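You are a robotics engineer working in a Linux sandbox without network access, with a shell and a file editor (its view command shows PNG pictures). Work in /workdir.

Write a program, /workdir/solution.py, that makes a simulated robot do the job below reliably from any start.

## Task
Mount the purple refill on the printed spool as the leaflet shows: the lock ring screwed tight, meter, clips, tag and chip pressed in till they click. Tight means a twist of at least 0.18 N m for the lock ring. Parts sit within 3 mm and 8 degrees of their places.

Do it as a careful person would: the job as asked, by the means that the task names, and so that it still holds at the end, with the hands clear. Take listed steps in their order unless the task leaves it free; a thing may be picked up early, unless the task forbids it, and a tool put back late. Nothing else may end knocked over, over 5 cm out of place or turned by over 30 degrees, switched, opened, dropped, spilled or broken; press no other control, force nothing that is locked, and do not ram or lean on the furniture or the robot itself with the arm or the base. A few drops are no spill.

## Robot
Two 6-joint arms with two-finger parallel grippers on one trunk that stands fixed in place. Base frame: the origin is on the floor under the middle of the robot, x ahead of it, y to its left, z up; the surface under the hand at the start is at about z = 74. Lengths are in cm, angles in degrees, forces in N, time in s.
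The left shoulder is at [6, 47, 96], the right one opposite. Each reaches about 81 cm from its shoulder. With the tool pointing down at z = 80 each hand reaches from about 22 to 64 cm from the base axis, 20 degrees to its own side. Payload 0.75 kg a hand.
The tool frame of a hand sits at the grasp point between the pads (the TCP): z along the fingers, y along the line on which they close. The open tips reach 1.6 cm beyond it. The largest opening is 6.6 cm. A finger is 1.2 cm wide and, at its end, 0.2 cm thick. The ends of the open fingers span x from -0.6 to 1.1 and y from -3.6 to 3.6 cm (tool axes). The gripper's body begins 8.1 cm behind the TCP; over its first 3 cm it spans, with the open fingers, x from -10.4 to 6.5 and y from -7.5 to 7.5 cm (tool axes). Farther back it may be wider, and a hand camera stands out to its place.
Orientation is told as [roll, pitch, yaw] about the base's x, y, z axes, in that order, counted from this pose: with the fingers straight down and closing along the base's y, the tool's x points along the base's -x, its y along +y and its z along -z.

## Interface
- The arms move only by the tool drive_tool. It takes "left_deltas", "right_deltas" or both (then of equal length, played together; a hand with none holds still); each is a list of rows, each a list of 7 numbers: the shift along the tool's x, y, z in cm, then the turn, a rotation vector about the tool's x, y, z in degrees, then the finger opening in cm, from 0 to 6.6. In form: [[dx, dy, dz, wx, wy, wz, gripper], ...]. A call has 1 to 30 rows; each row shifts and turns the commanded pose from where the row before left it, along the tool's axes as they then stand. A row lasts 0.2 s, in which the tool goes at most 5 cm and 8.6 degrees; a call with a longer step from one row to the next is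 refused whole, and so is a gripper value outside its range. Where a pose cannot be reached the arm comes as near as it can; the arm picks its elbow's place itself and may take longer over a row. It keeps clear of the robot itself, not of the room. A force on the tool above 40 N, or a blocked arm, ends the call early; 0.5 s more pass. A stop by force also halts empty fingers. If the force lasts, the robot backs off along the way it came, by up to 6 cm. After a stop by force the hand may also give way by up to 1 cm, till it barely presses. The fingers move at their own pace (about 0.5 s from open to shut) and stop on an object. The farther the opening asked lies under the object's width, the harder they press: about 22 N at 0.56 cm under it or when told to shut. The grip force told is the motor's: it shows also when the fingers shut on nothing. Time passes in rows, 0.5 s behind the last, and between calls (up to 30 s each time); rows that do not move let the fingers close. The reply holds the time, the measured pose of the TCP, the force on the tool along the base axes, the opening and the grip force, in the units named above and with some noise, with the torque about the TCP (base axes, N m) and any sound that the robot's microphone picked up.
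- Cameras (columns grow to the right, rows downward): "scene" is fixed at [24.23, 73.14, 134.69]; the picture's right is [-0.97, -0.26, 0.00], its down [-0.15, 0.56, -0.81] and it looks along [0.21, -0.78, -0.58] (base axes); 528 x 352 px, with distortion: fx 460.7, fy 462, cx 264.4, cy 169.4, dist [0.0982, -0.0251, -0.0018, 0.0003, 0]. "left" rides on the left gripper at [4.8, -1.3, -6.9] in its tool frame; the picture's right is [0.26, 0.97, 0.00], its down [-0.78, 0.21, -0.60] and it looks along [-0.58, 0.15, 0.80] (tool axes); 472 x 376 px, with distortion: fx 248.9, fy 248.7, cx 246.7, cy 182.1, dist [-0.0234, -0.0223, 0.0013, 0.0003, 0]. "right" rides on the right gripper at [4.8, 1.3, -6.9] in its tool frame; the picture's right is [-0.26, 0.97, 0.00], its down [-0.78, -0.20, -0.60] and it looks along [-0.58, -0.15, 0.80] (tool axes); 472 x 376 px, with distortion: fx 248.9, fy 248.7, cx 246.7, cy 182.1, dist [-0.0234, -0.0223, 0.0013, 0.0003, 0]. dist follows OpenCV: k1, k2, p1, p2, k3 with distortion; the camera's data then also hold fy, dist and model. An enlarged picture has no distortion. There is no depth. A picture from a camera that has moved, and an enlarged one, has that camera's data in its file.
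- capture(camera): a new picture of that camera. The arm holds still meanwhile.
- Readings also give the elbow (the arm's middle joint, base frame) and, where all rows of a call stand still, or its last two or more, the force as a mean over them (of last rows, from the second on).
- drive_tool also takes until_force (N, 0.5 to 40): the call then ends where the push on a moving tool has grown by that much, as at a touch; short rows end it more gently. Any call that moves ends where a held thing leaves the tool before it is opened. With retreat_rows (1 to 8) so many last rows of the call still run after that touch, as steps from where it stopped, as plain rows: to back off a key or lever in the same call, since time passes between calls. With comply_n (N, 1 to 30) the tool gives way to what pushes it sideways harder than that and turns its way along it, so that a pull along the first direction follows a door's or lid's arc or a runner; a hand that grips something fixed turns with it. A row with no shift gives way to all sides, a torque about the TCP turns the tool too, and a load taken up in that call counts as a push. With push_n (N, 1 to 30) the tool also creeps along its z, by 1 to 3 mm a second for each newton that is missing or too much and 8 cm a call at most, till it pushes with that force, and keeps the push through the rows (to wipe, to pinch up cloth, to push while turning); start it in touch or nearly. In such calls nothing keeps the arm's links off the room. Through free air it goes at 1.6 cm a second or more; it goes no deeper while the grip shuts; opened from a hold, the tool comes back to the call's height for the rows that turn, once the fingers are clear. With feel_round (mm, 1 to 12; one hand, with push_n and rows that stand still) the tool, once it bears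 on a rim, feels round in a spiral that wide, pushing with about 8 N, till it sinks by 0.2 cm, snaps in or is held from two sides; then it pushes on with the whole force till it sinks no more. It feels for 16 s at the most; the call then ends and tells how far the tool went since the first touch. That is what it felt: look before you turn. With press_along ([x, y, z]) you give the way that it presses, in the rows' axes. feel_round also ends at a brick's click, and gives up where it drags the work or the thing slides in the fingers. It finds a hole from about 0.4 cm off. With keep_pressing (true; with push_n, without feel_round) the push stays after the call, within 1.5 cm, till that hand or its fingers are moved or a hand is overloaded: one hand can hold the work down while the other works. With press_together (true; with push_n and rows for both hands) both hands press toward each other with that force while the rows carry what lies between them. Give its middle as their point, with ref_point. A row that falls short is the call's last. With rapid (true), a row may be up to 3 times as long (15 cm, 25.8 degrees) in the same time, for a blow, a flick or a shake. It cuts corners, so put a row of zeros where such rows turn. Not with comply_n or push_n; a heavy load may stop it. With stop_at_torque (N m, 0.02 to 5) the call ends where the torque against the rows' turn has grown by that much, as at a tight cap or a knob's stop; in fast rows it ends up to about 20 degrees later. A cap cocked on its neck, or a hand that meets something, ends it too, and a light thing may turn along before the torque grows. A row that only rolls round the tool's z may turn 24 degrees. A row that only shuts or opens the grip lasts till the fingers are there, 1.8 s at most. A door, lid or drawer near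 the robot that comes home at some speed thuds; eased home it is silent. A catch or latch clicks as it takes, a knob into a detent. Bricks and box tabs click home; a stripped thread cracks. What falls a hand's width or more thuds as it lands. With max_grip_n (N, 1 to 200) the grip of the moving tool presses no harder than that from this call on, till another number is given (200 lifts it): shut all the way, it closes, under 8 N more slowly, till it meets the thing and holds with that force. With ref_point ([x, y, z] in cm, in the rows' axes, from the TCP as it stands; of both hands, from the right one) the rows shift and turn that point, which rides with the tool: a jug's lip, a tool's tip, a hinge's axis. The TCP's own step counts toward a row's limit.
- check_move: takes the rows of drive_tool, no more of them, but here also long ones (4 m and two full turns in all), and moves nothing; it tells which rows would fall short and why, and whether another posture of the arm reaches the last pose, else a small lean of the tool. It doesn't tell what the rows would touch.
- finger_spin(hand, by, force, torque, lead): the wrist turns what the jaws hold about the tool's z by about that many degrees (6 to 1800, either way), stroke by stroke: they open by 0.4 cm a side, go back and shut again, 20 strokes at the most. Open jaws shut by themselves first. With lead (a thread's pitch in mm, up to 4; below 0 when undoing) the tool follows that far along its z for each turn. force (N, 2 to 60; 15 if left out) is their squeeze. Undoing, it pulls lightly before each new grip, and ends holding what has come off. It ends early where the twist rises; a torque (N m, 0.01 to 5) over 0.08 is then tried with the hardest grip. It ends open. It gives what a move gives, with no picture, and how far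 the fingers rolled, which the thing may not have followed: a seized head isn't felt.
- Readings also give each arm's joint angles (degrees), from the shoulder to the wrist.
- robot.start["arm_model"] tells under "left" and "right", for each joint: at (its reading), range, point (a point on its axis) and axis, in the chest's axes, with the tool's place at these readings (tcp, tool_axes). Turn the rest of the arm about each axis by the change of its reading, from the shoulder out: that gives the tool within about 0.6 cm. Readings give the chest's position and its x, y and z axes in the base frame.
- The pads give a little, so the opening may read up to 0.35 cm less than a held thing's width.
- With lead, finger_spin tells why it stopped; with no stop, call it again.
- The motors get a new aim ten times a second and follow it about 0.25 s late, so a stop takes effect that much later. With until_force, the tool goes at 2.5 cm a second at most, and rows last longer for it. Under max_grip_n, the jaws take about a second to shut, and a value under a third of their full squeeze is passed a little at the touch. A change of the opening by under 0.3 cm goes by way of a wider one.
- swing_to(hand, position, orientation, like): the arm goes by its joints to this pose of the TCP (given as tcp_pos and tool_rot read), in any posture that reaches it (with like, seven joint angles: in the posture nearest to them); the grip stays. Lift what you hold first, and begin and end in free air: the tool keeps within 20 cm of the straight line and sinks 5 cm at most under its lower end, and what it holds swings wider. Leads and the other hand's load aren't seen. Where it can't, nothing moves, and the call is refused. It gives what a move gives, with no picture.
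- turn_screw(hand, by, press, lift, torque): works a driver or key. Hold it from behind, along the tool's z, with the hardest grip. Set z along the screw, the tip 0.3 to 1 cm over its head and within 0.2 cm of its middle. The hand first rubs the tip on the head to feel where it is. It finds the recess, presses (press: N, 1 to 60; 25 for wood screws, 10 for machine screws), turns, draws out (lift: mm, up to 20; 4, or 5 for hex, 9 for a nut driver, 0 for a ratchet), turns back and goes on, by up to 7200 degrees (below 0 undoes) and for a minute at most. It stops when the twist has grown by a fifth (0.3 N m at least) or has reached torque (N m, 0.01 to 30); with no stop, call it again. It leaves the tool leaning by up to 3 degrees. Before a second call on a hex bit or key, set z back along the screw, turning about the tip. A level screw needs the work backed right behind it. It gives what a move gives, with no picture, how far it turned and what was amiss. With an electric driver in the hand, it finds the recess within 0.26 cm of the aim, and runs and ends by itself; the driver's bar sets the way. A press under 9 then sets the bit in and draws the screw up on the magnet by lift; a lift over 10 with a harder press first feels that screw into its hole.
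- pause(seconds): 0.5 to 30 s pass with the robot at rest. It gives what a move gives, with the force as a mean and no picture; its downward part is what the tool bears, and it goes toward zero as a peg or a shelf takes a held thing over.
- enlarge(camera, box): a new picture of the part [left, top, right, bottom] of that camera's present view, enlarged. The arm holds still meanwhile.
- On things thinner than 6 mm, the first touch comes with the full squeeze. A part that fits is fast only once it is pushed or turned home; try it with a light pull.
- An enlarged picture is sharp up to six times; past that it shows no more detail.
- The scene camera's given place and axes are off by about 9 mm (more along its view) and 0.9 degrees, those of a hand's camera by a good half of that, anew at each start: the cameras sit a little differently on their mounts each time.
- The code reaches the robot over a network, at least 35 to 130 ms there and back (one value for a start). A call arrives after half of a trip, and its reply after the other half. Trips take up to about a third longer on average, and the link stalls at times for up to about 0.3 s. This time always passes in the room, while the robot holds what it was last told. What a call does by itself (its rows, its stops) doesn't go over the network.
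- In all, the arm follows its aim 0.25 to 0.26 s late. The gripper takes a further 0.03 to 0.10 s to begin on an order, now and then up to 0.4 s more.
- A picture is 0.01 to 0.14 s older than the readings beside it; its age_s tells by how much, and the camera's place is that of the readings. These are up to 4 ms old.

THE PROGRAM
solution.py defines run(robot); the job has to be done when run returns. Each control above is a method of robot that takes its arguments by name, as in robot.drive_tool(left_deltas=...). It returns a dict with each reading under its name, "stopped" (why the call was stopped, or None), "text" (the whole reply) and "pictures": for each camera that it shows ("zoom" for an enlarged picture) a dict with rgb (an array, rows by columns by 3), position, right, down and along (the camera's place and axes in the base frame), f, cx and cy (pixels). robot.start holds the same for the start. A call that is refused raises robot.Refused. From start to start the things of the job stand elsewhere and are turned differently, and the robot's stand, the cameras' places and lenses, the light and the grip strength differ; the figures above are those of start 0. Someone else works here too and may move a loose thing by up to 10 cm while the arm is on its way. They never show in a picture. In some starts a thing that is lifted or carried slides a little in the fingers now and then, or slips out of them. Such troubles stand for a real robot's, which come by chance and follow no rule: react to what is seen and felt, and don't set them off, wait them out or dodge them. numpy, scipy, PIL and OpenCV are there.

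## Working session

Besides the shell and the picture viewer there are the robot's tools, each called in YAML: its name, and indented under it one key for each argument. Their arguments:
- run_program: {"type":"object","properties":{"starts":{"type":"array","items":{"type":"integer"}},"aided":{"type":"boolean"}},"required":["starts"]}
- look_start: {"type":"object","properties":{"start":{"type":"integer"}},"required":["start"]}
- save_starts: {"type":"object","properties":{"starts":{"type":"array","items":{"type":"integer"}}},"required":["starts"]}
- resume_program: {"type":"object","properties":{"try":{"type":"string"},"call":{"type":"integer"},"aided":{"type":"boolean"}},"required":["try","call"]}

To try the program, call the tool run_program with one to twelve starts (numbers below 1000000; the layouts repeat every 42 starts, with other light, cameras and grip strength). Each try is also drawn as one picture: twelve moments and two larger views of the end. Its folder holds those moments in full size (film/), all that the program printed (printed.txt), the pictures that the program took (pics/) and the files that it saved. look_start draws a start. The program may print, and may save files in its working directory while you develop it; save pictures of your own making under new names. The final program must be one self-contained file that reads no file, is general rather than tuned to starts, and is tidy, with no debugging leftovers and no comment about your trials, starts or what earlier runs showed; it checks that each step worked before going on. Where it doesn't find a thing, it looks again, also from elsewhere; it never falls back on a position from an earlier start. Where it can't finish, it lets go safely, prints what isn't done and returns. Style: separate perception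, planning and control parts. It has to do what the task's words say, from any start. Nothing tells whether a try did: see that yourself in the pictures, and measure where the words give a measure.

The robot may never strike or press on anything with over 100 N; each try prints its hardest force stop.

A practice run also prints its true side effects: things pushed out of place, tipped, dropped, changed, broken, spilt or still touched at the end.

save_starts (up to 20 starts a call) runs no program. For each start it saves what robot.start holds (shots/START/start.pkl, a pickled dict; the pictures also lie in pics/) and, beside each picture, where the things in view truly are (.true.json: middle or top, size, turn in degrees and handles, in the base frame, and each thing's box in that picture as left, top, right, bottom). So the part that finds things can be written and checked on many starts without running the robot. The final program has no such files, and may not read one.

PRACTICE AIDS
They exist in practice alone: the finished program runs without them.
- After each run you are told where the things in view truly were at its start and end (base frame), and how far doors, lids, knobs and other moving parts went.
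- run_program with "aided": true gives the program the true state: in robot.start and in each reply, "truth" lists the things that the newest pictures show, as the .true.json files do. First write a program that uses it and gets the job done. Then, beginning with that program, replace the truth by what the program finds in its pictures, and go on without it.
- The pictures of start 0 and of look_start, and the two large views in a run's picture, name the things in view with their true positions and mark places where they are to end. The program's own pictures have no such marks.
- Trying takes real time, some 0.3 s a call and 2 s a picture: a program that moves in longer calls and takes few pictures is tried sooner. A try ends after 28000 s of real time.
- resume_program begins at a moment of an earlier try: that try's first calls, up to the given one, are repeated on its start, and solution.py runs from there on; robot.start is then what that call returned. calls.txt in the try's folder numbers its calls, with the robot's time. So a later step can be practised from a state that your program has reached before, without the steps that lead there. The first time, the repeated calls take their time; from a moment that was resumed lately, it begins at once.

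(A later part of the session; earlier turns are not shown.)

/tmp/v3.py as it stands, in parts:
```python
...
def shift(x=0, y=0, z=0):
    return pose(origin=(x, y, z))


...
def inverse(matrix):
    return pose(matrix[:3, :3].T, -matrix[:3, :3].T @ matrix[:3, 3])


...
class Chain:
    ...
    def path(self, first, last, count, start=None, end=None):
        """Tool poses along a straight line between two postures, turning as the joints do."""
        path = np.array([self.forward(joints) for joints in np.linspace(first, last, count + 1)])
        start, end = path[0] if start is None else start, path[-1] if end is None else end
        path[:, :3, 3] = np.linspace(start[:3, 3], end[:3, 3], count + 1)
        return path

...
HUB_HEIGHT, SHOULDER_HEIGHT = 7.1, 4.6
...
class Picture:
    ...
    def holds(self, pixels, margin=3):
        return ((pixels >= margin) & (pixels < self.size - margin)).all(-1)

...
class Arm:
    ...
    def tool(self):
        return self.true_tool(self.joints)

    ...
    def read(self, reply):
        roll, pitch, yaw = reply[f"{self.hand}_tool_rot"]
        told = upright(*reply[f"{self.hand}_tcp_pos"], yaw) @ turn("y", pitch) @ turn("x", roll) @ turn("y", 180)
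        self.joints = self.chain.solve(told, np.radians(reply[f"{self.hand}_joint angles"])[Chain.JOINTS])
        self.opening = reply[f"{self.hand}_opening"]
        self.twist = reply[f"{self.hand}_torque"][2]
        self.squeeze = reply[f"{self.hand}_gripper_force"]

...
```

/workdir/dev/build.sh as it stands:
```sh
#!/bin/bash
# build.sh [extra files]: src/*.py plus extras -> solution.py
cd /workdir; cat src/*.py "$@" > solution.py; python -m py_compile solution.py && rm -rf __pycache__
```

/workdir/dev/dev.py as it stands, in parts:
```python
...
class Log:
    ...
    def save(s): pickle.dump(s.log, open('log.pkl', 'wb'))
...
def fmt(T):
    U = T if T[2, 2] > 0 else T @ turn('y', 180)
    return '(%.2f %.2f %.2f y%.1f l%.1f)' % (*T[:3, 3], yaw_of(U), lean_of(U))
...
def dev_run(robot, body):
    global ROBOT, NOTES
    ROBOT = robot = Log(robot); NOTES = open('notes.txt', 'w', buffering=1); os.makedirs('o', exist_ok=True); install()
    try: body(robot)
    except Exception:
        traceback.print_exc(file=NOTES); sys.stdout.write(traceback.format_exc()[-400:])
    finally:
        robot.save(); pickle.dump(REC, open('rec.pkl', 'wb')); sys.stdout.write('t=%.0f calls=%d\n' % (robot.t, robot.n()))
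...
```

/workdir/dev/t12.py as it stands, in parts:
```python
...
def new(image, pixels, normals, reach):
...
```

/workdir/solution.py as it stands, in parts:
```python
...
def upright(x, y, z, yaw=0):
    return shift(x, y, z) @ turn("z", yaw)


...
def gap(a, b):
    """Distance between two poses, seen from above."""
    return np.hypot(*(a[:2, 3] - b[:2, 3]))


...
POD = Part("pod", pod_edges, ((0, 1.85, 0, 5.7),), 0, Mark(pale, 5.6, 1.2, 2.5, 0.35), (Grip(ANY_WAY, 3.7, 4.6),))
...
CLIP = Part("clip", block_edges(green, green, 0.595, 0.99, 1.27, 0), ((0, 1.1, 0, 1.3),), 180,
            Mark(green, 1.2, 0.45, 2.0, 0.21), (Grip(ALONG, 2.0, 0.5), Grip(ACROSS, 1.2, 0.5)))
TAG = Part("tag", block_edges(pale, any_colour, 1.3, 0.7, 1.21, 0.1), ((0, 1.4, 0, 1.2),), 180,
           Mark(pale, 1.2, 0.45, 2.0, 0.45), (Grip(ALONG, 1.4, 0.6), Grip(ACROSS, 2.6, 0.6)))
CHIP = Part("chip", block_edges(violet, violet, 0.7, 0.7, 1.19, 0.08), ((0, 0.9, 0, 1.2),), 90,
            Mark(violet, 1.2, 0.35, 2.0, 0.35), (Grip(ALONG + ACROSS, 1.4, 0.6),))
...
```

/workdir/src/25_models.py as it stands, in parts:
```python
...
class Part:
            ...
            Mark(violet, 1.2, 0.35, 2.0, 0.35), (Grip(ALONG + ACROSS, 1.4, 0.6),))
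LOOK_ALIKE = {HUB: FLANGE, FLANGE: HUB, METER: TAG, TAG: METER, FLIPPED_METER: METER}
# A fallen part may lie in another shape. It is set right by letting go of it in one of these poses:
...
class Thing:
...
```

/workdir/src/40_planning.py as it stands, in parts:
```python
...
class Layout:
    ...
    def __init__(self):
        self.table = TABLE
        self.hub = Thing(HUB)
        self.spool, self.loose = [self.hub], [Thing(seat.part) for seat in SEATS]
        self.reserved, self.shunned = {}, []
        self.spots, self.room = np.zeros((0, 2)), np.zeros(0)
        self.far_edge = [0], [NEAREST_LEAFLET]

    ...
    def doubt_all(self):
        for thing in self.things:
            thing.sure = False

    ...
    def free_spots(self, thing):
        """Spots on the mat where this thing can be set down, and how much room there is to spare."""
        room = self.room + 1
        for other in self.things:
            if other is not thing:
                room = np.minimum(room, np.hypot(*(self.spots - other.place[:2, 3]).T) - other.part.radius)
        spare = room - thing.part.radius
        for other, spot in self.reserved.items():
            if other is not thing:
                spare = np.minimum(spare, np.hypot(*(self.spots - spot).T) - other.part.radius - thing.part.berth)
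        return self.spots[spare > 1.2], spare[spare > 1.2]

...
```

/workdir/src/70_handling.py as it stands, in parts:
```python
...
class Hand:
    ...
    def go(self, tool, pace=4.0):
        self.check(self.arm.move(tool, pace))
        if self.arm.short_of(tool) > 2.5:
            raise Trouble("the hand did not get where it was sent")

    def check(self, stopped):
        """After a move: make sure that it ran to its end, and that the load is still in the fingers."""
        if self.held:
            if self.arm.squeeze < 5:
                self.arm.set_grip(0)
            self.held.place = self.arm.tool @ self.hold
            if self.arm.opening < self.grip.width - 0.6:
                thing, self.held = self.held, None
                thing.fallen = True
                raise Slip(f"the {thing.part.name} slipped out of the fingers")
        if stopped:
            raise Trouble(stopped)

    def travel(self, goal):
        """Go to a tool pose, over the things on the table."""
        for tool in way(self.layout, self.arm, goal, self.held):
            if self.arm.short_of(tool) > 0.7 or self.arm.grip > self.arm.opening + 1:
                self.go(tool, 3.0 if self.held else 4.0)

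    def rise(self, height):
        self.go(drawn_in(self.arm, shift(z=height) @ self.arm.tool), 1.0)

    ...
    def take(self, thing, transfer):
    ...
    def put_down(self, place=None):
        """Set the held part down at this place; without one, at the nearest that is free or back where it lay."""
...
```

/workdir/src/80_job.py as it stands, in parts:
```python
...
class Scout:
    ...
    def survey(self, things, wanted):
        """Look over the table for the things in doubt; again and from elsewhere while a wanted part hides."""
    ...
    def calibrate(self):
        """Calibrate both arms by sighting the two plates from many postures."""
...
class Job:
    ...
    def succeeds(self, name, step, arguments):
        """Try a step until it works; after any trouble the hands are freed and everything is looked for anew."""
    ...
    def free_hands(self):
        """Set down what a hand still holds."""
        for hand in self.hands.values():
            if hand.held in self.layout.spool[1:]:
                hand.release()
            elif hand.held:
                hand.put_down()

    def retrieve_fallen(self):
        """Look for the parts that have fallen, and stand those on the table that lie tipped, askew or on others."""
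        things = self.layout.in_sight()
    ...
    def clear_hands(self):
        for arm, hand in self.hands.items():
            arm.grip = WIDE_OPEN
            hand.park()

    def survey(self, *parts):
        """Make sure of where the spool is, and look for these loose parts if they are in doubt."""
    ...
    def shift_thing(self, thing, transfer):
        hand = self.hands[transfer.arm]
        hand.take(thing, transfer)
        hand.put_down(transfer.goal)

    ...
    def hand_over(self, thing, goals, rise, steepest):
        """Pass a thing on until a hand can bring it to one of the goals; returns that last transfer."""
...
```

View /workdir/runs/053_start88/film.png

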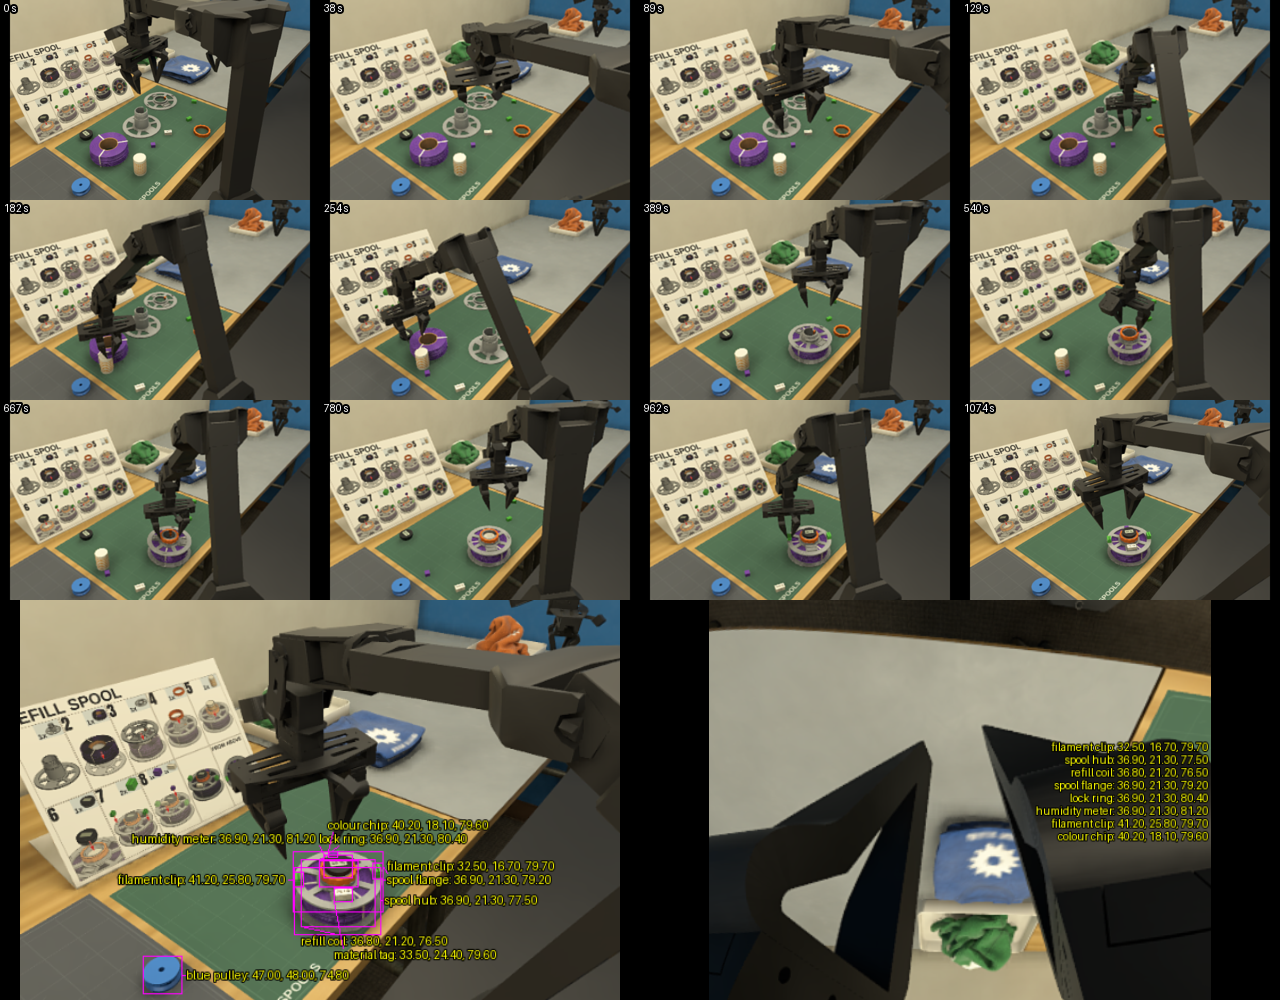

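View /workdir/runs/053_start74/film.png

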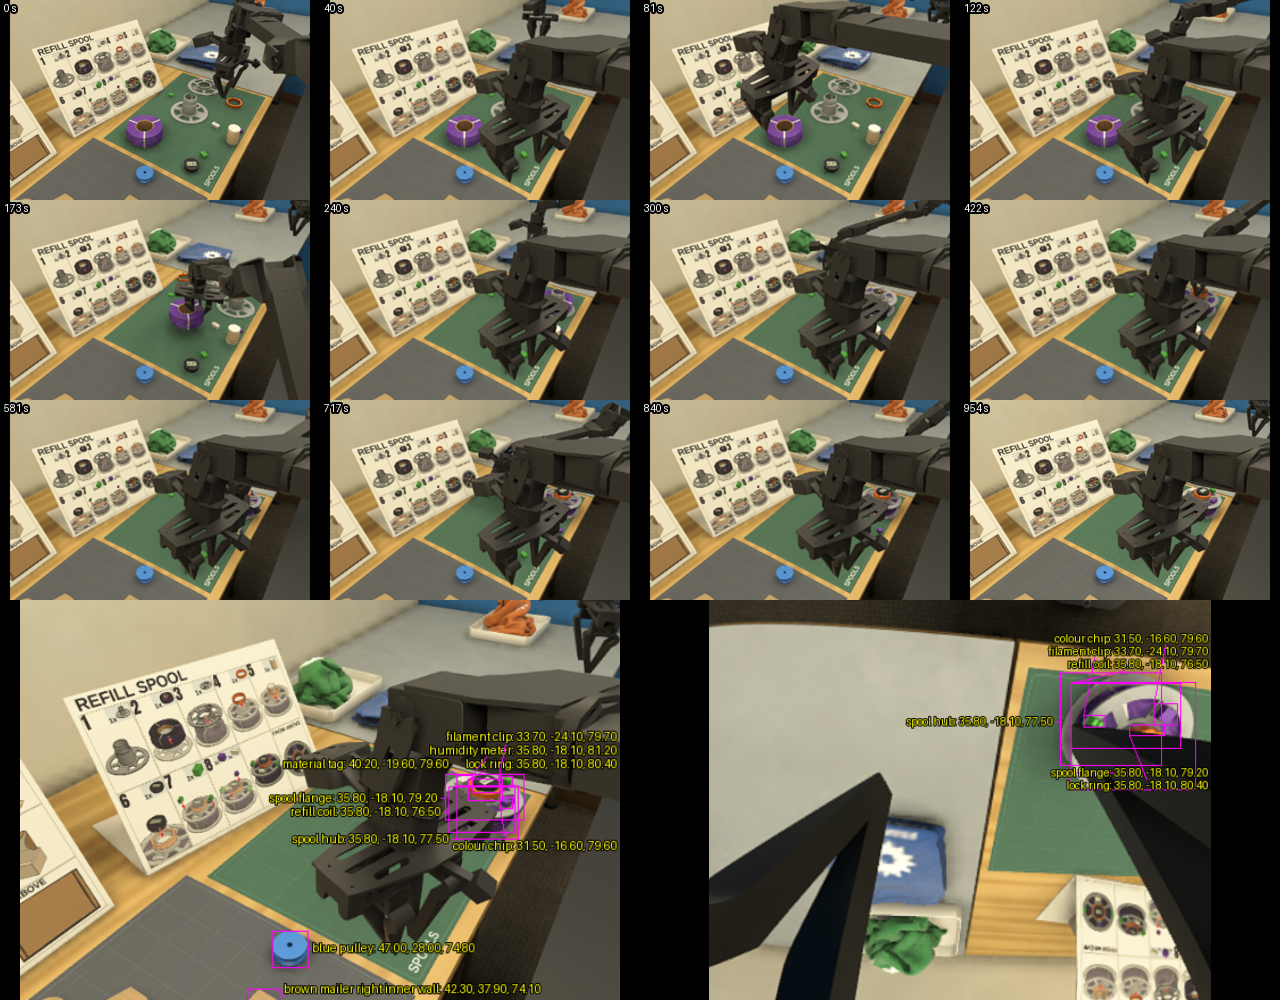

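```bash
cd /workdir && python3 - <<'E'
from PIL import Image, ImageDraw
import glob,os
R='runs/053_start88/'
z74=sorted(glob.glob('runs/053_start74/pics/*_zoom.png'),key=lambda p:int(os.path.basename(p).split('_')[0]))
z83=sorted(glob.glob('runs/053_start83/pics/*_zoom.png'),key=lambda p:int(os.path.basename(p).split('_')[0]))
L=[R+'film/03_129s.png',R+'film/04_182s.png',R+'film/05_254s.png',R+'pics/189_zoom.png',R+'pics/195_zoom.png',R+'pics/199_zoom.png',z74[-2],z83[-2],R+'pics/142_zoom.png']
W,H=528,400
im=Image.new('RGB',(W*3,H*3))
for i,p in enumerate(L):
    a=Image.open(p).convert('RGB'); 
    if 'film' in p: a=a.crop((a.width*.1,a.height*.35,a.width*.75,a.height))
    a=a.resize((W,H)); ImageDraw.Draw(a).text((3,3),p[5:],fill=(255,255,0)); im.paste(a,((i%3)*W,(i//3)*H))
im.save('/tmp/a.png')
E
```

```text
(no output)
```

View /tmp/a.png

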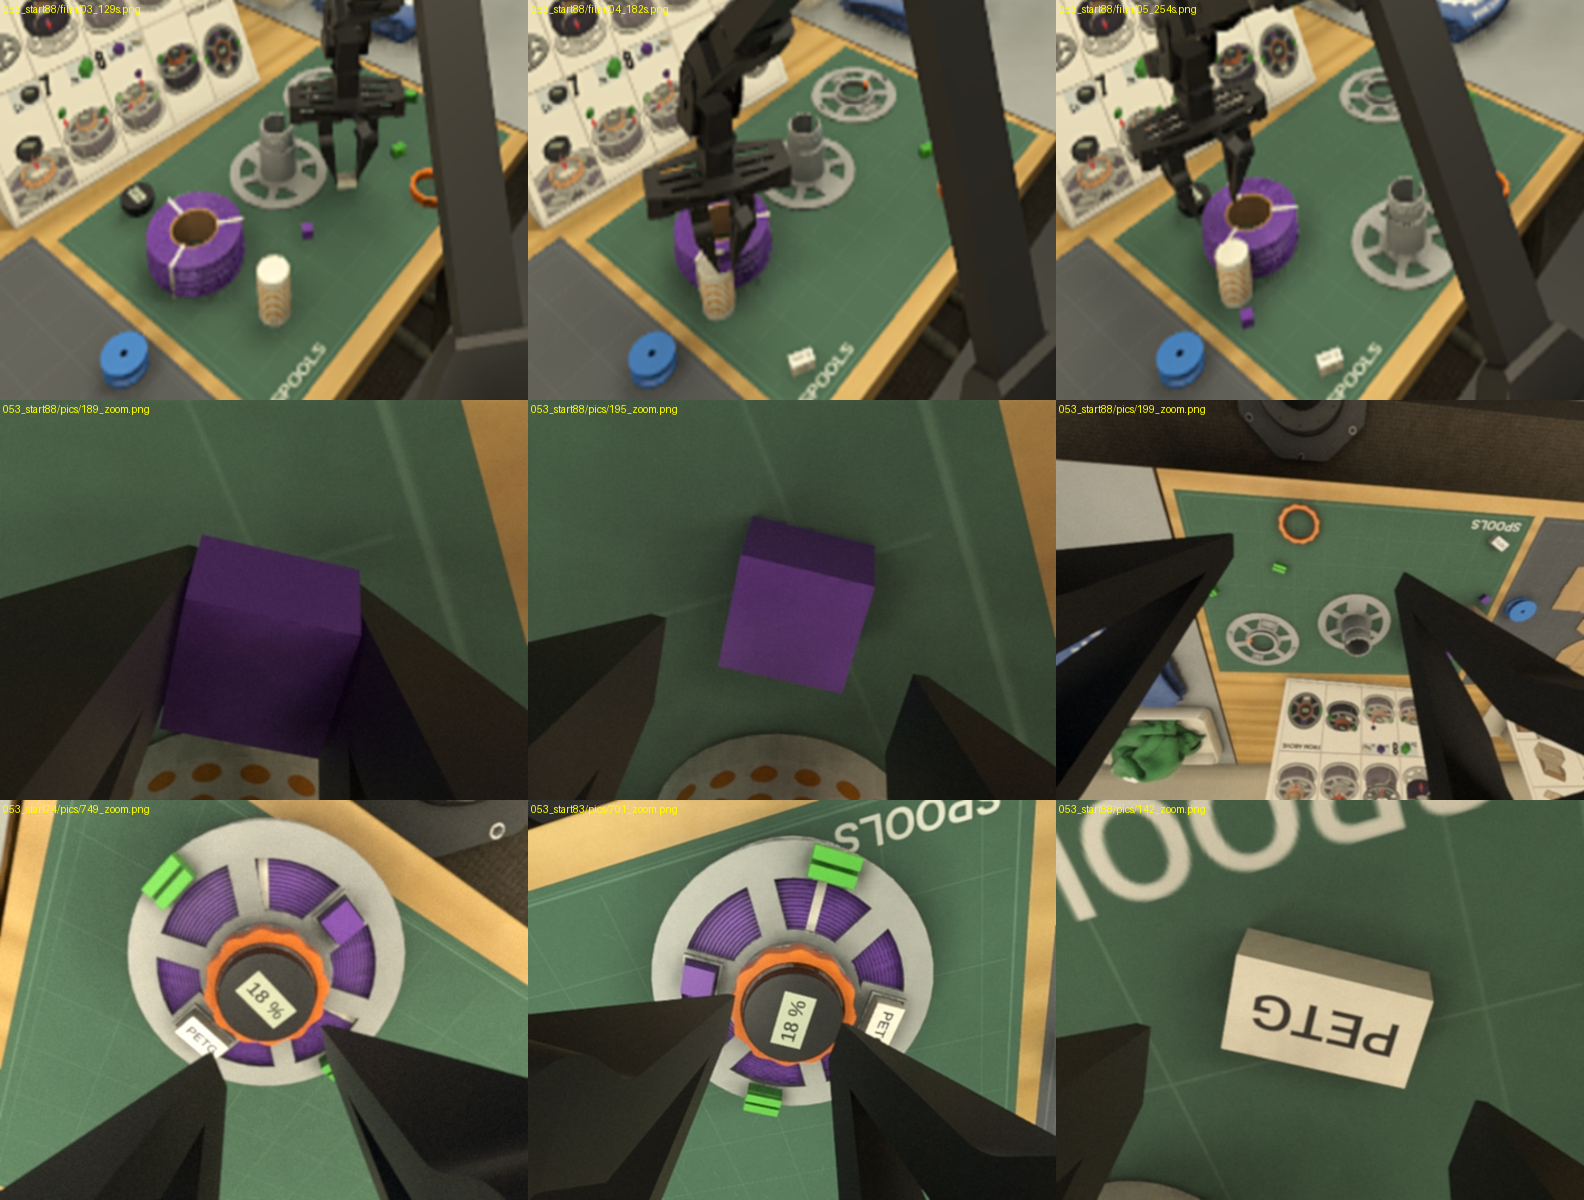

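```bash
cd /workdir && cp -r src dev/src_v2 && python3 - <<'E'
def sub(p,*pairs):
    s=open(p).read()
    for old,new in pairs:
        assert s.count(old)==1,(old,s.count(old)); s=s.replace(old,new)
    open(p,'w').write(s)
sub('src/25_models.py',('''LOOK_ALIKE = {''','''# What a hand has met without seeing it: as high as the tallest part, and anywhere round the fingers.
OBSTACLE = Part("obstacle", None, ((0, 6.0, 0, HUB_HEIGHT),))
LOOK_ALIKE = {'''))
sub('src/40_planning.py',
('        self.reserved, self.shunned = {}, []\n','        self.reserved, self.shunned, self.obstacles = {}, [], []\n'),
('''        for thing in self.things:
            if thing not in without:''','''        for thing in self.things + self.obstacles:
            if thing not in without:'''),
('''        for other in self.things:
            if other is not thing:
                room =''','''        for other in self.things + self.obstacles:
            if other is not thing:
                room ='''))
sub('src/70_handling.py',
('''        """After a move: make sure that it ran to its end, and that the load is still in the fingers."""
''','''        """After a move: make sure that it ran to its end, and that the load is still in the fingers."""
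        if stopped:
            self.layout.obstacles.append(Thing(OBSTACLE, shift(*self.arm.tool[:2, 3], self.layout.table)))
'''),
('''        """Go to a tool pose, over the things on the table."""
''','''        """Go to a tool pose over the things on the table, and slowly where the way leads down among them."""
'''),
('''                self.go(tool, 3.0 if self.held else 4.0)
''','''                sinking = tool[2, 3] < min(self.arm.tool[2, 3] - 1, self.layout.table + HUB_HEIGHT + 2)
                self.go(tool, 1.2 if sinking else 3.0 if self.held else 4.0)
'''))
sub('src/80_job.py',
('''        """Set down what a hand still holds."""
''','''        """Set down what a hand still holds, clear of the obstacles; they are then told by looking."""
'''),
('''                hand.put_down()

''','''                hand.put_down()
        self.layout.obstacles.clear()

'''))
E
grep -n "def dev_run" -A25 dev/dev.py; cat dev/drop3.py | head -40; sed -n '/def free_hands/,/^$/p' src/80_job.py
```

```text
136:def dev_run(robot, body):
137-    global ROBOT, NOTES
138-    ROBOT = robot = Log(robot); NOTES = open('notes.txt', 'w', buffering=1); os.makedirs('o', exist_ok=True); install()
139-    try: body(robot)
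140-    except Exception:
141-        traceback.print_exc(file=NOTES); sys.stdout.write(traceback.format_exc()[-400:])
142-    finally:
143-        robot.save(); pickle.dump(REC, open('rec.pkl', 'wb')); sys.stdout.write('t=%.0f calls=%d\n' % (robot.t, robot.n()))
144-def whole(robot):
145-    global JOB
146-    JOB = Job(robot); JOB.run()
147-def resumed(path, skip):
148-    """continue the job from a state file, skipping so many steps"""
149-    def body(robot):
150-        global JOB, BASE
151-        BASE = int(path.split('_')[-1][:-4]); JOB = undump('/workdir/runs/' + path, robot)
152-        st = Job.steps; Job.steps = lambda s: list(st(s))[skip:]; JOB.run()
153-    return body
def run(robot):
    def body(robot):
        global JOB, BASE
        BASE = RESUME[1]; JOB = J = undump(f'/workdir/runs/{RESUME[0]}/st_{BASE}.pkl', robot)
        forcing(SEED, {METER: 1, CLIP: 2, TAG: 1, CHIP: 1}); gone = []
        for seat in SEATS[4:]:
            try: J.mount(seat)
            except Trouble as t:
                note(t); th = [x for x in J.layout.loose if x.fallen]
                for x in th: J.layout.loose.remove(x); gone.append(x)
                J.free_hands()
                for x in J.layout.things: x.sure = True
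        J.layout.loose += gone
        hand = J.spool_hand(); hand.arm.grip = 6.6; hand.inspect_spool(); hand.arm.photograph(); T = {}
        for t in robot.seen: T[(t['name'], round(t['centre'][0]), round(t['centre'][1]))] = t
        for hand, picture in J.scout.overviews(np.eye(4)):
            for t in robot.seen: T[(t['name'], round(t['centre'][0]), round(t['centre'][1]))] = t
        dump(J, f'st_{ROBOT.n()}.pkl')
        for t in T.values():
            if t['name'] in ('humidity meter', 'filament clip', 'material tag', 'colour chip'):
                sys.stdout.write('%s r=%.1f z=%s tilt=%s\n' % (t['name'], np.hypot(*(t['centre'][:2] - J.layout.hub.place[:2, 3])), t['foot_top_z'], t['tilt']))
    dev_run(robot, body)
    def free_hands(self):
        """Set down what a hand still holds, clear of the obstacles; they are then told by looking."""
        for hand in self.hands.values():
            if hand.held in self.layout.spool[1:]:
                hand.release()
            elif hand.held:
                hand.put_down()
        self.layout.obstacles.clear()
```

```bash
cd /workdir && python3 - <<'E'
p='src/80_job.py'; s=open(p).read()
old='"""Set down what a hand still holds, clear of the obstacles; they are then told by looking."""'
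new='"""Set down what a hand still holds. Obstacles are then forgotten: the next look shows what is there."""'
assert old in s; open(p,'w').write(s.replace(old,new))
E
cat > dev/bump1.py <<'E'
def run(robot):
    def body(robot):
        global JOB
        JOB = J = Job(robot); L = J.layout
        J.scout.calibrate(); J.survey(*(t.part for t in L.loose))
        pod = [t for t in L.loose if t.part is POD][0]
        small = min([t for t in L.loose if t.part in (CHIP, TAG, CLIP)], key=lambda t: gap(t.place, pod.place))
        tried = []
        def step():
            if tried:
                J.survey(POD, small.part); print('pod now', fmt(pod.place), 'small', fmt(small.place)); return
            tried.append(1); was = pod.place; print('pod', fmt(was), 'small', small.part.name, fmt(small.place))
            pod.place = upright(20, 0, L.table, 0)
            goals = [upright(was[0, 3], was[1, 3] + 0.8, L.table, yaw) for yaw in range(0, 360, 30)]
            tr = J.hand_over(small, goals, 4, 20); J.shift_thing(small, tr)
        print(J.succeeds('the test', step, ())); J.clear_hands()
    dev_run(robot, body)
E
dev/build.sh; cp solution.py dev/final_v3.py; dev/build.sh dev/dev.py dev/bump1.py
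```

```text
(no output)
```

run_program:
  starts: [41,39,1]
  aided: true

```text
start 41: the program ran to its end; ended at 121 s after 103 calls; force stops 0; side effects: none; picture: runs/054_start41/film.png
truly, at the start (base frame, cm): spool hub middle [47.5, 22.1, 77.5], turned 89.0 degrees; refill coil middle [49.9, 36.9, 76.1], turned 93.0 degrees; spool flange middle [57.4, -3.2, 74.6], turned 85.0 degrees; desiccant pod middle [54.9, 9.8, 76.8], turned -102.0 degrees; lock ring middle [39.0, 2.3, 74.6], turned -121.0 degrees; humidity meter middle [64.1, 23.5, 74.8], turned 168.0 degrees; filament clip middle [37.8, 32.7, 74.6], turned 161.0 degrees; filament clip middle [35.7, 36.9, 74.6], turned -138.0 degrees; material tag middle [37.1, -8.7, 74.6], turned -148.0 degrees; colour chip middle [34.5, 14.2, 74.6], turned 160.0 degrees; blue pulley middle [47.0, 48.0, 74.8], turned 90.0 degrees; brown mailer right inner wall middle [42.3, 57.9, 74.1], turned to -0.0 degrees (shut 90.0, open 0.0); brown mailer right wall top middle [42.3, 61.2, 74.1], turned to -0.0 degrees (shut 90.0, open 0.0); leaflet middle [80.2, 15.2, 87.3], turned -96.0 degrees; brown mailer right outer wall middle [42.3, 64.6, 74.1], turned to -0.0 degrees (shut 90.0, open 0.0); folded blue t-shirt middle [65.0, -29.8, 77.1], turned -89.0 degrees
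truly, at the end (base frame, cm): spool hub middle [47.5, 22.1, 77.5], turned 89.0 degrees; refill coil middle [49.9, 36.9, 76.1], turned 93.0 degrees; spool flange middle [57.4, -3.2, 74.6], turned 85.0 degrees; desiccant pod middle [57.5, 9.2, 76.8], turned -110.0 degrees; lock ring middle [39.0, 2.3, 74.6], turned -121.0 degrees; humidity meter middle [64.1, 23.5, 74.8], turned 168.0 degrees; filament clip middle [37.8, 32.7, 74.6], turned 161.0 degrees; filament clip middle [35.7, 36.9, 74.6], turned -138.0 degrees; material tag middle [37.1, -8.7, 74.6], turned -148.0 degrees; colour chip middle [54.8, 10.7, 74.6], turned 150.0 degrees; blue pulley middle [47.0, 48.0, 74.8], turned 90.0 degrees; brown mailer right inner wall middle [42.3, 57.9, 74.1], turned to -0.0 degrees (shut 90.0, open 0.0); brown mailer right wall top middle [42.3, 61.2, 74.1], turned to -0.0 degrees (shut 90.0, open 0.0); brown mailer right front ear middle [34.2, 65.8, 74.1], turned to -0.0 degrees (shut 90.0, open 0.0); brown mailer right outer wall middle [42.3, 64.6, 74.1], turned to -0.0 degrees (shut 90.0, open 0.0); brown mailer right back ear middle [50.4, 65.8, 74.1], turned to 0.0 degrees (shut 90.0, open 0.0)
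truly, parts that move: brown mailer right inner wall turns from 90 (shut) to 0 (open) degrees: -0 at the start, -0 to -0 on the way, -0 at the end; brown mailer right wall top turns from 90 (shut) to 0 (open) degrees: -0 at the start, -0 to -0 on the way, -0 at the end; brown mailer right outer wall turns from 90 (shut) to 0 (open) degrees: -0 at the start, -0 to -0 on the way, -0 at the end; brown mailer right back ear turns from 90 (shut) to 0 (open) degrees: 0 at the start, 0 to 0 on the way, 0 at the end; brown mailer right front ear turns from 90 (shut) to 0 (open) degrees: -0 at the start, -0 to -0 on the way, -0 at the end
#78 pod (54.29 9.76 73.90 y-0.0 l0.0) small chip (33.90 14.33 73.90 y-20.4 l0.0)
#101 True
t=121 calls=103

start 39: the program ran to its end; ended at 159 s after 140 calls; force stops 0; side effects: none; picture: runs/054_start39/film.png
truly, at the start (base frame, cm): spool hub middle [48.6, 17.0, 77.5], turned -103.0 degrees; refill coil middle [50.6, 36.1, 76.1], turned 86.0 degrees; spool flange middle [53.0, -1.3, 74.6], turned 176.0 degrees; desiccant pod middle [28.8, 30.4, 76.8], turned -170.0 degrees; lock ring middle [27.3, 20.4, 74.6], turned -99.0 degrees; humidity meter middle [39.0, 32.8, 74.8], turned -109.0 degrees; filament clip middle [27.5, -7.9, 74.6], turned -95.0 degrees; filament clip middle [39.2, -7.5, 74.6], turned -133.0 degrees; material tag middle [36.6, 15.6, 74.6], turned 62.0 degrees; colour chip middle [35.0, 11.6, 74.6], turned 154.0 degrees; blue pulley middle [42.0, 48.0, 74.8], turned 90.0 degrees; brown mailer right inner wall middle [37.3, 57.9, 74.1], turned to -0.0 degrees (shut 90.0, open 0.0); brown mailer right wall top middle [37.3, 61.2, 74.1], turned to -0.0 degrees (shut 90.0, open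 0.0)
truly, at the end (base frame, cm): spool hub middle [48.6, 17.0, 77.5], turned -103.0 degrees; refill coil middle [50.6, 36.1, 76.1], turned 86.0 degrees; spool flange middle [53.0, -1.3, 74.6], turned 176.0 degrees; desiccant pod middle [26.5, 32.6, 76.8], turned -146.0 degrees; lock ring middle [27.3, 20.4, 74.6], turned -99.0 degrees; humidity meter middle [39.0, 32.8, 74.8], turned -109.0 degrees; filament clip middle [27.5, -7.9, 74.6], turned -95.0 degrees; filament clip middle [39.2, -7.5, 74.6], turned -133.0 degrees; material tag middle [29.1, 31.3, 74.6], turned 59.0 degrees; colour chip middle [35.0, 11.6, 74.6], turned 154.0 degrees; blue pulley middle [42.0, 48.0, 74.8], turned 90.0 degrees; brown mailer right inner wall middle [37.3, 57.9, 74.1], turned to -0.0 degrees (shut 90.0, open 0.0); brown mailer right wall top middle [37.3, 61.2, 74.1], turned to -0.0 degrees (shut 90.0, open 0.0); brown mailer right front ear middle [29.2, 65.8, 74.1], turned to -0.0 degrees (shut 90.0, open 0.0); brown mailer right outer wall middle [37.3, 64.6, 74.1], turned to -0.0 degrees (shut 90.0, open 0.0); folded blue t-shirt middle [60.0, -29.8, 77.1], turned -89.0 degrees
truly, parts that move: brown mailer right inner wall turns from 90 (shut) to 0 (open) degrees: -0 at the start, -0 to -0 on the way, -0 at the end; brown mailer right wall top turns from 90 (shut) to 0 (open) degrees: -0 at the start, -0 to -0 on the way, -0 at the end; brown mailer right outer wall turns from 90 (shut) to 0 (open) degrees: -0 at the start, -0 to -0 on the way, -0 at the end; brown mailer right back ear turns from 90 (shut) to 0 (open) degrees: 0 at the start, 0 to 0 on the way, 0 at the end; brown mailer right front ear turns from 90 (shut) to 0 (open) degrees: -0 at the start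, -0 to -0 on the way, -0 at the end
#91 pod (29.21 30.82 73.97 y-0.0 l0.0) small tag (37.04 16.09 73.97 y62.1 l0.0)
#116 Trouble with the test: the tag is not where it was.
#139 pod now (26.75 33.07 73.97 y-0.0 l0.0) small (29.31 31.80 73.97 y60.1 l0.0)
#139 True
t=159 calls=140

start 1: the program ran to its end; ended at 123 s after 108 calls; force stops 0; side effects: none; picture: runs/054_start1/film.png
truly, at the start (base frame, cm): spool hub middle [48.0, 3.9, 77.5], turned 169.0 degrees; refill coil middle [51.9, 27.1, 76.1], turned 5.0 degrees; spool flange middle [45.9, -14.3, 74.6], turned -175.0 degrees; desiccant pod middle [33.5, 39.6, 76.8], turned 63.0 degrees; lock ring middle [31.7, -3.0, 74.6], turned -109.0 degrees; humidity meter middle [30.0, 20.0, 74.8], turned 44.0 degrees; filament clip middle [36.5, 5.0, 74.6], turned 29.0 degrees; filament clip middle [26.9, 7.9, 74.6], turned 156.0 degrees; material tag middle [33.1, -11.7, 74.6], turned 16.0 degrees; colour chip middle [39.8, 16.5, 74.6], turned 37.0 degrees; blue pulley middle [42.0, 38.0, 74.8], turned 90.0 degrees; leaflet middle [73.6, 3.3, 87.3], turned -82.0 degrees
truly, at the end (base frame, cm): spool hub middle [48.0, 3.9, 77.5], turned 169.0 degrees; refill coil middle [51.9, 27.1, 76.1], turned 5.0 degrees; spool flange middle [45.9, -14.3, 74.6], turned -175.0 degrees; desiccant pod middle [30.5, 45.6, 76.8], turned 51.0 degrees; lock ring middle [31.7, -3.0, 74.6], turned -109.0 degrees; humidity meter middle [30.0, 20.0, 74.8], turned 44.0 degrees; filament clip middle [36.5, 5.0, 74.6], turned 29.0 degrees; filament clip middle [26.9, 7.9, 74.6], turned 156.0 degrees; material tag middle [33.1, -11.7, 74.6], turned 16.0 degrees; colour chip middle [33.4, 40.2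, 74.6], turned 90.0 degrees; blue pulley middle [42.0, 38.0, 74.8], turned 90.0 degrees; brown mailer right inner wall middle [36.9, 49.3, 74.2], turned to -0.0 degrees (shut 90.0, open 0.0); brown mailer right wall top middle [37.0, 52.6, 74.2], turned to -0.0 degrees (shut 90.0, open 0.0); brown mailer right front ear middle [29.1, 57.4, 74.2], turned to 0.0 degrees (shut 90.0, open 0.0); brown mailer right outer wall middle [37.1, 55.9, 74.2], turned to 0.0 degrees (shut 90.0, open 0.0); brown mailer right back ear middle [45.2, 56.8, 74.2], turned to 0.0 degrees (shut 90.0, open 0.0)
truly, parts that move: brown mailer right inner wall turns from 90 (shut) to 0 (open) degrees: -0 at the start, -0 to -0 on the way, -0 at the end; brown mailer right wall top turns from 90 (shut) to 0 (open) degrees: -0 at the start, -0 to -0 on the way, -0 at the end; brown mailer right back ear turns from 90 (shut) to 0 (open) degrees: 0 at the start, 0 to 0 on the way, 0 at the end; brown mailer right outer wall turns from 90 (shut) to 0 (open) degrees: -0 at the start, -0 to -0 on the way, 0 at the end; brown mailer right front ear turns from 90 (shut) to 0 (open) degrees: -0 at the start, -0 to -0 on the way, 0 at the end
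#80 pod (33.59 39.76 73.99 y0.0 l0.0) small chip (40.10 16.84 73.99 y37.9 l0.0)
#105 True
t=123 calls=108
```

```bash
cd /workdir && cp dev/final_v3.py solution.py; for d in runs/054_*; do echo $d; grep -E "PRINT|!!|take|Traceback|Error" $d/notes.txt | cut -c1-220; done
```

```text
runs/054_start1
#80 PRINT pod (33.59 39.76 73.99 y0.0 l0.0) small chip (40.10 16.84 73.99 y37.9 l0.0)
#83 take chip left final=True w=1.4 askew=0.0 from (40.23 16.68 76.19 y-52.1 l0.0) to (33.79 40.56 76.19 y-0.0 l0.0) t=92
#105 PRINT True
runs/054_start39
#91 PRINT pod (29.21 30.82 73.97 y-0.0 l0.0) small tag (37.04 16.09 73.97 y62.1 l0.0)
#94 take tag left final=True w=2.6 askew=0.0 from (37.21 15.99 76.17 y-27.9 l0.0) to (29.39 31.52 76.17 y-30.0 l0.0) t=108
#116 PRINT Trouble with the test: the tag is not where it was.
#139 PRINT pod now (26.75 33.07 73.97 y-0.0 l0.0) small (29.31 31.80 73.97 y60.1 l0.0)
#139 PRINT True
runs/054_start41
#78 PRINT pod (54.29 9.76 73.90 y-0.0 l0.0) small chip (33.90 14.33 73.90 y-20.4 l0.0)
#81 take chip left final=True w=1.4 askew=0.0 from (33.87 14.34 76.20 y-20.4 l10.0) to (54.27 10.58 76.20 y-30.0 l10.0) t=91
#101 PRINT True
```

```bash
cd /workdir && python3 - <<'E'
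s=open('dev/bump1.py').read()
s=s.replace("J.shift_thing(small, tr)","h = J.hands[tr.arm]; h.take(small, tr); h.rise(8); h.travel(shift(z=9) @ tr.goal @ inverse(h.hold)); h.put_down(tr.goal)").replace("was[1, 3] + 0.8","was[1, 3] + 0.3")
open('dev/bump2.py','w').write(s)
E
dev/build.sh dev/dev.py dev/bump2.py
```

```text
(no output)
```

run_program:
  starts: [41,39,1]
  aided: true

```text
start 41: the program ran to its end; ended at 164 s after 137 calls; force stops 1, the hardest at 40 N; side effects: none; picture: runs/055_start41/film.png
truly, at the start (base frame, cm): spool hub middle [47.5, 22.1, 77.5], turned 89.0 degrees; refill coil middle [49.9, 36.9, 76.1], turned 93.0 degrees; spool flange middle [57.4, -3.2, 74.6], turned 85.0 degrees; desiccant pod middle [54.9, 9.8, 76.8], turned -102.0 degrees; lock ring middle [39.0, 2.3, 74.6], turned -121.0 degrees; humidity meter middle [64.1, 23.5, 74.8], turned 168.0 degrees; filament clip middle [37.8, 32.7, 74.6], turned 161.0 degrees; filament clip middle [35.7, 36.9, 74.6], turned -138.0 degrees; material tag middle [37.1, -8.7, 74.6], turned -148.0 degrees; colour chip middle [34.5, 14.2, 74.6], turned 160.0 degrees; blue pulley middle [47.0, 48.0, 74.8], turned 90.0 degrees; brown mailer right inner wall middle [42.3, 57.9, 74.1], turned to -0.0 degrees (shut 90.0, open 0.0); brown mailer right wall top middle [42.3, 61.2, 74.1], turned to -0.0 degrees (shut 90.0, open 0.0); leaflet middle [80.2, 15.2, 87.3], turned -96.0 degrees; brown mailer right outer wall middle [42.3, 64.6, 74.1], turned to -0.0 degrees (shut 90.0, open 0.0); folded blue t-shirt middle [65.0, -29.8, 77.1], turned -89.0 degrees
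truly, at the end (base frame, cm): spool hub middle [47.5, 22.1, 77.5], turned 89.0 degrees; refill coil middle [49.9, 36.9, 76.1], turned 93.0 degrees; spool flange middle [57.4, -3.2, 74.6], turned 85.0 degrees; desiccant pod middle [57.4, 8.3, 76.8], turned -102.0 degrees; lock ring middle [39.0, 2.3, 74.6], turned -121.0 degrees; humidity meter middle [64.1, 23.5, 74.8], turned 168.0 degrees; filament clip middle [37.8, 32.7, 74.6], turned 161.0 degrees; filament clip middle [35.7, 36.9, 74.6], turned -138.0 degrees; material tag middle [37.1, -8.7, 74.6], turned -148.0 degrees; colour chip middle [49.6, 12.1, 74.6], turned 148.0 degrees; blue pulley middle [47.0, 48.0, 74.8], turned 90.0 degrees; brown mailer right inner wall middle [42.3, 57.9, 74.1], turned to -0.0 degrees (shut 90.0, open 0.0); brown mailer right wall top middle [42.3, 61.2, 74.1], turned to -0.0 degrees (shut 90.0, open 0.0); brown mailer right front ear middle [34.2, 65.8, 74.1], turned to -0.0 degrees (shut 90.0, open 0.0); brown mailer right outer wall middle [42.3, 64.6, 74.1], turned to -0.0 degrees (shut 90.0, open 0.0); brown mailer right back ear middle [50.4, 65.8, 74.1], turned to 0.0 degrees (shut 90.0, open 0.0)
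truly, parts that move: brown mailer right inner wall turns from 90 (shut) to 0 (open) degrees: -0 at the start, -0 to -0 on the way, -0 at the end; brown mailer right wall top turns from 90 (shut) to 0 (open) degrees: -0 at the start, -0 to -0 on the way, -0 at the end; brown mailer right outer wall turns from 90 (shut) to 0 (open) degrees: -0 at the start, -0 to -0 on the way, -0 at the end; brown mailer right back ear turns from 90 (shut) to 0 (open) degrees: 0 at the start, 0 to 0 on the way, 0 at the end; brown mailer right front ear turns from 90 (shut) to 0 (open) degrees: -0 at the start, -0 to -0 on the way, -0 at the end
#80 pod (54.40 9.79 73.89 y0.0 l0.0) small chip (34.00 14.27 73.89 y-20.2 l0.0)
#104 Trouble with the test: the hand did not get where it was sent.
#105 Trouble with the test: stopped in row 5 (left hand): the force on the tool passed its limit at 40 N (the readings are from after the stop); the commanded pose is now the measured one.
#136 pod now (56.69 8.26 73.89 y-0.0 l0.0) small (49.04 11.98 73.96 y-31.5 l0.1)
#136 True
t=164 calls=137

start 39: the program ran to its end; ended at 172 s after 147 calls; force stops 1, the hardest at 59 N; side effects: none; picture: runs/055_start39/film.png
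truly, at the start (base frame, cm): spool hub middle [48.6, 17.0, 77.5], turned -103.0 degrees; refill coil middle [50.6, 36.1, 76.1], turned 86.0 degrees; spool flange middle [53.0, -1.3, 74.6], turned 176.0 degrees; desiccant pod middle [28.8, 30.4, 76.8], turned -170.0 degrees; lock ring middle [27.3, 20.4, 74.6], turned -99.0 degrees; humidity meter middle [39.0, 32.8, 74.8], turned -109.0 degrees; filament clip middle [27.5, -7.9, 74.6], turned -95.0 degrees; filament clip middle [39.2, -7.5, 74.6], turned -133.0 degrees; material tag middle [36.6, 15.6, 74.6], turned 62.0 degrees; colour chip middle [35.0, 11.6, 74.6], turned 154.0 degrees; blue pulley middle [42.0, 48.0, 74.8], turned 90.0 degrees; brown mailer right inner wall middle [37.3, 57.9, 74.1], turned to -0.0 degrees (shut 90.0, open 0.0); brown mailer right wall top middle [37.3, 61.2, 74.1], turned to -0.0 degrees (shut 90.0, open 0.0)
truly, at the end (base frame, cm): spool hub middle [48.6, 17.0, 77.5], turned -103.0 degrees; refill coil middle [50.6, 36.1, 76.1], turned 86.0 degrees; spool flange middle [53.0, -1.3, 74.6], turned 176.0 degrees; desiccant pod middle [29.4, 29.9, 76.8], turned -171.0 degrees; lock ring middle [27.3, 20.4, 74.6], turned -99.0 degrees; humidity meter middle [39.0, 32.8, 74.8], turned -109.0 degrees; filament clip middle [27.5, -7.9, 74.6], turned -95.0 degrees; filament clip middle [39.2, -7.5, 74.6], turned -133.0 degrees; material tag middle [36.8, 39.7, 74.6], turned 57.0 degrees; colour chip middle [35.0, 11.6, 74.6], turned 154.0 degrees; blue pulley middle [42.0, 48.0, 74.8], turned 90.0 degrees; brown mailer right inner wall middle [37.3, 57.9, 74.1], turned to -0.0 degrees (shut 90.0, open 0.0); brown mailer right wall top middle [37.3, 61.2, 74.1], turned to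 -0.0 degrees (shut 90.0, open 0.0); brown mailer right front ear middle [29.2, 65.8, 74.1], turned to -0.0 degrees (shut 90.0, open 0.0); brown mailer right outer wall middle [37.3, 64.6, 74.1], turned to -0.0 degrees (shut 90.0, open 0.0); folded blue t-shirt middle [60.0, -29.8, 77.1], turned -89.0 degrees
truly, parts that move: brown mailer right inner wall turns from 90 (shut) to 0 (open) degrees: -0 at the start, -0 to -0 on the way, -0 at the end; brown mailer right wall top turns from 90 (shut) to 0 (open) degrees: -0 at the start, -0 to -0 on the way, -0 at the end; brown mailer right outer wall turns from 90 (shut) to 0 (open) degrees: -0 at the start, -0 to -0 on the way, -0 at the end; brown mailer right back ear turns from 90 (shut) to 0 (open) degrees: 0 at the start, 0 to 0 on the way, 0 at the end; brown mailer right front ear turns from 90 (shut) to 0 (open) degrees: -0 at the start, -0 to -0 on the way, -0 at the end
#91 pod (29.07 30.66 74.04 y0.0 l0.0) small tag (37.01 15.90 74.04 y62.4 l0.0)
#112 Trouble with the test: stopped in row 8 (left hand): the force on the tool passed its limit at 59 N (the readings are from after the stop); the commanded pose is now the measured one.
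#146 pod now (29.62 30.29 74.04 y-0.0 l0.0) small (36.96 40.03 74.02 y57.9 l0.0)
#146 True
t=172 calls=147

start 1: the program ran to its end; ended at 141 s after 125 calls; force stops 1, the hardest at 66 N; side effects: none; picture: runs/055_start1/film.png
truly, at the start (base frame, cm): spool hub middle [48.0, 3.9, 77.5], turned 169.0 degrees; refill coil middle [51.9, 27.1, 76.1], turned 5.0 degrees; spool flange middle [45.9, -14.3, 74.6], turned -175.0 degrees; desiccant pod middle [33.5, 39.6, 76.8], turned 63.0 degrees; lock ring middle [31.7, -3.0, 74.6], turned -109.0 degrees; humidity meter middle [30.0, 20.0, 74.8], turned 44.0 degrees; filament clip middle [36.5, 5.0, 74.6], turned 29.0 degrees; filament clip middle [26.9, 7.9, 74.6], turned 156.0 degrees; material tag middle [33.1, -11.7, 74.6], turned 16.0 degrees; colour chip middle [39.8, 16.5, 74.6], turned 37.0 degrees; blue pulley middle [42.0, 38.0, 74.8], turned 90.0 degrees; leaflet middle [73.6, 3.3, 87.3], turned -82.0 degrees
truly, at the end (base frame, cm): spool hub middle [48.0, 3.9, 77.5], turned 169.0 degrees; refill coil middle [51.9, 27.1, 76.1], turned 5.0 degrees; spool flange middle [45.9, -14.3, 74.6], turned -175.0 degrees; desiccant pod middle [34.4, 39.3, 76.8], turned 64.0 degrees; lock ring middle [31.7, -3.0, 74.6], turned -109.0 degrees; humidity meter middle [30.0, 20.0, 74.8], turned 44.0 degrees; filament clip middle [36.5, 5.0, 74.6], turned 29.0 degrees; filament clip middle [26.9, 7.9, 74.6], turned 156.0 degrees; material tag middle [33.1, -11.7, 74.6], turned 16.0 degrees; colour chip middle [42.6, 30.6, 74.6], turned 91.0 degrees; blue pulley middle [42.0, 38.0, 74.8], turned 90.0 degrees; brown mailer right inner wall middle [37.3, 47.9, 74.1], turned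 to -0.0 degrees (shut 90.0, open 0.0); brown mailer right wall top middle [37.3, 51.2, 74.1], turned to -0.0 degrees (shut 90.0, open 0.0); brown mailer right front ear middle [29.2, 55.8, 74.1], turned to -0.0 degrees (shut 90.0, open 0.0); brown mailer right outer wall middle [37.3, 54.6, 74.1], turned to -0.0 degrees (shut 90.0, open 0.0); brown mailer right back ear middle [45.4, 55.8, 74.1], turned to 0.0 degrees (shut 90.0, open 0.0)
truly, parts that move: brown mailer right inner wall turns from 90 (shut) to 0 (open) degrees: -0 at the start, -0 to -0 on the way, -0 at the end; brown mailer right wall top turns from 90 (shut) to 0 (open) degrees: -0 at the start, -0 to -0 on the way, -0 at the end; brown mailer right back ear turns from 90 (shut) to 0 (open) degrees: 0 at the start, 0 to 0 on the way, 0 at the end; brown mailer right outer wall turns from 90 (shut) to 0 (open) degrees: -0 at the start, -0 to -0 on the way, -0 at the end; brown mailer right front ear turns from 90 (shut) to 0 (open) degrees: -0 at the start, -0 to -0 on the way, -0 at the end; brown mailer right lid wing turns from 90 (shut) to 0 (open) degrees: 0 at the start, 0 to 0 on the way, 0 at the end
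#79 pod (33.47 39.93 74.06 y-0.0 l0.0) small chip (39.97 17.00 74.06 y38.0 l0.0)
#100 Trouble with the test: stopped in row 7 (left hand): the force on the tool passed its limit at 66 N (the readings are from after the stop); the commanded pose is now the measured one.
#124 pod now (34.44 39.62 74.06 y-0.0 l0.0) small (42.94 30.86 74.18 y91.6 l0.0)
#124 True
t=141 calls=125
```

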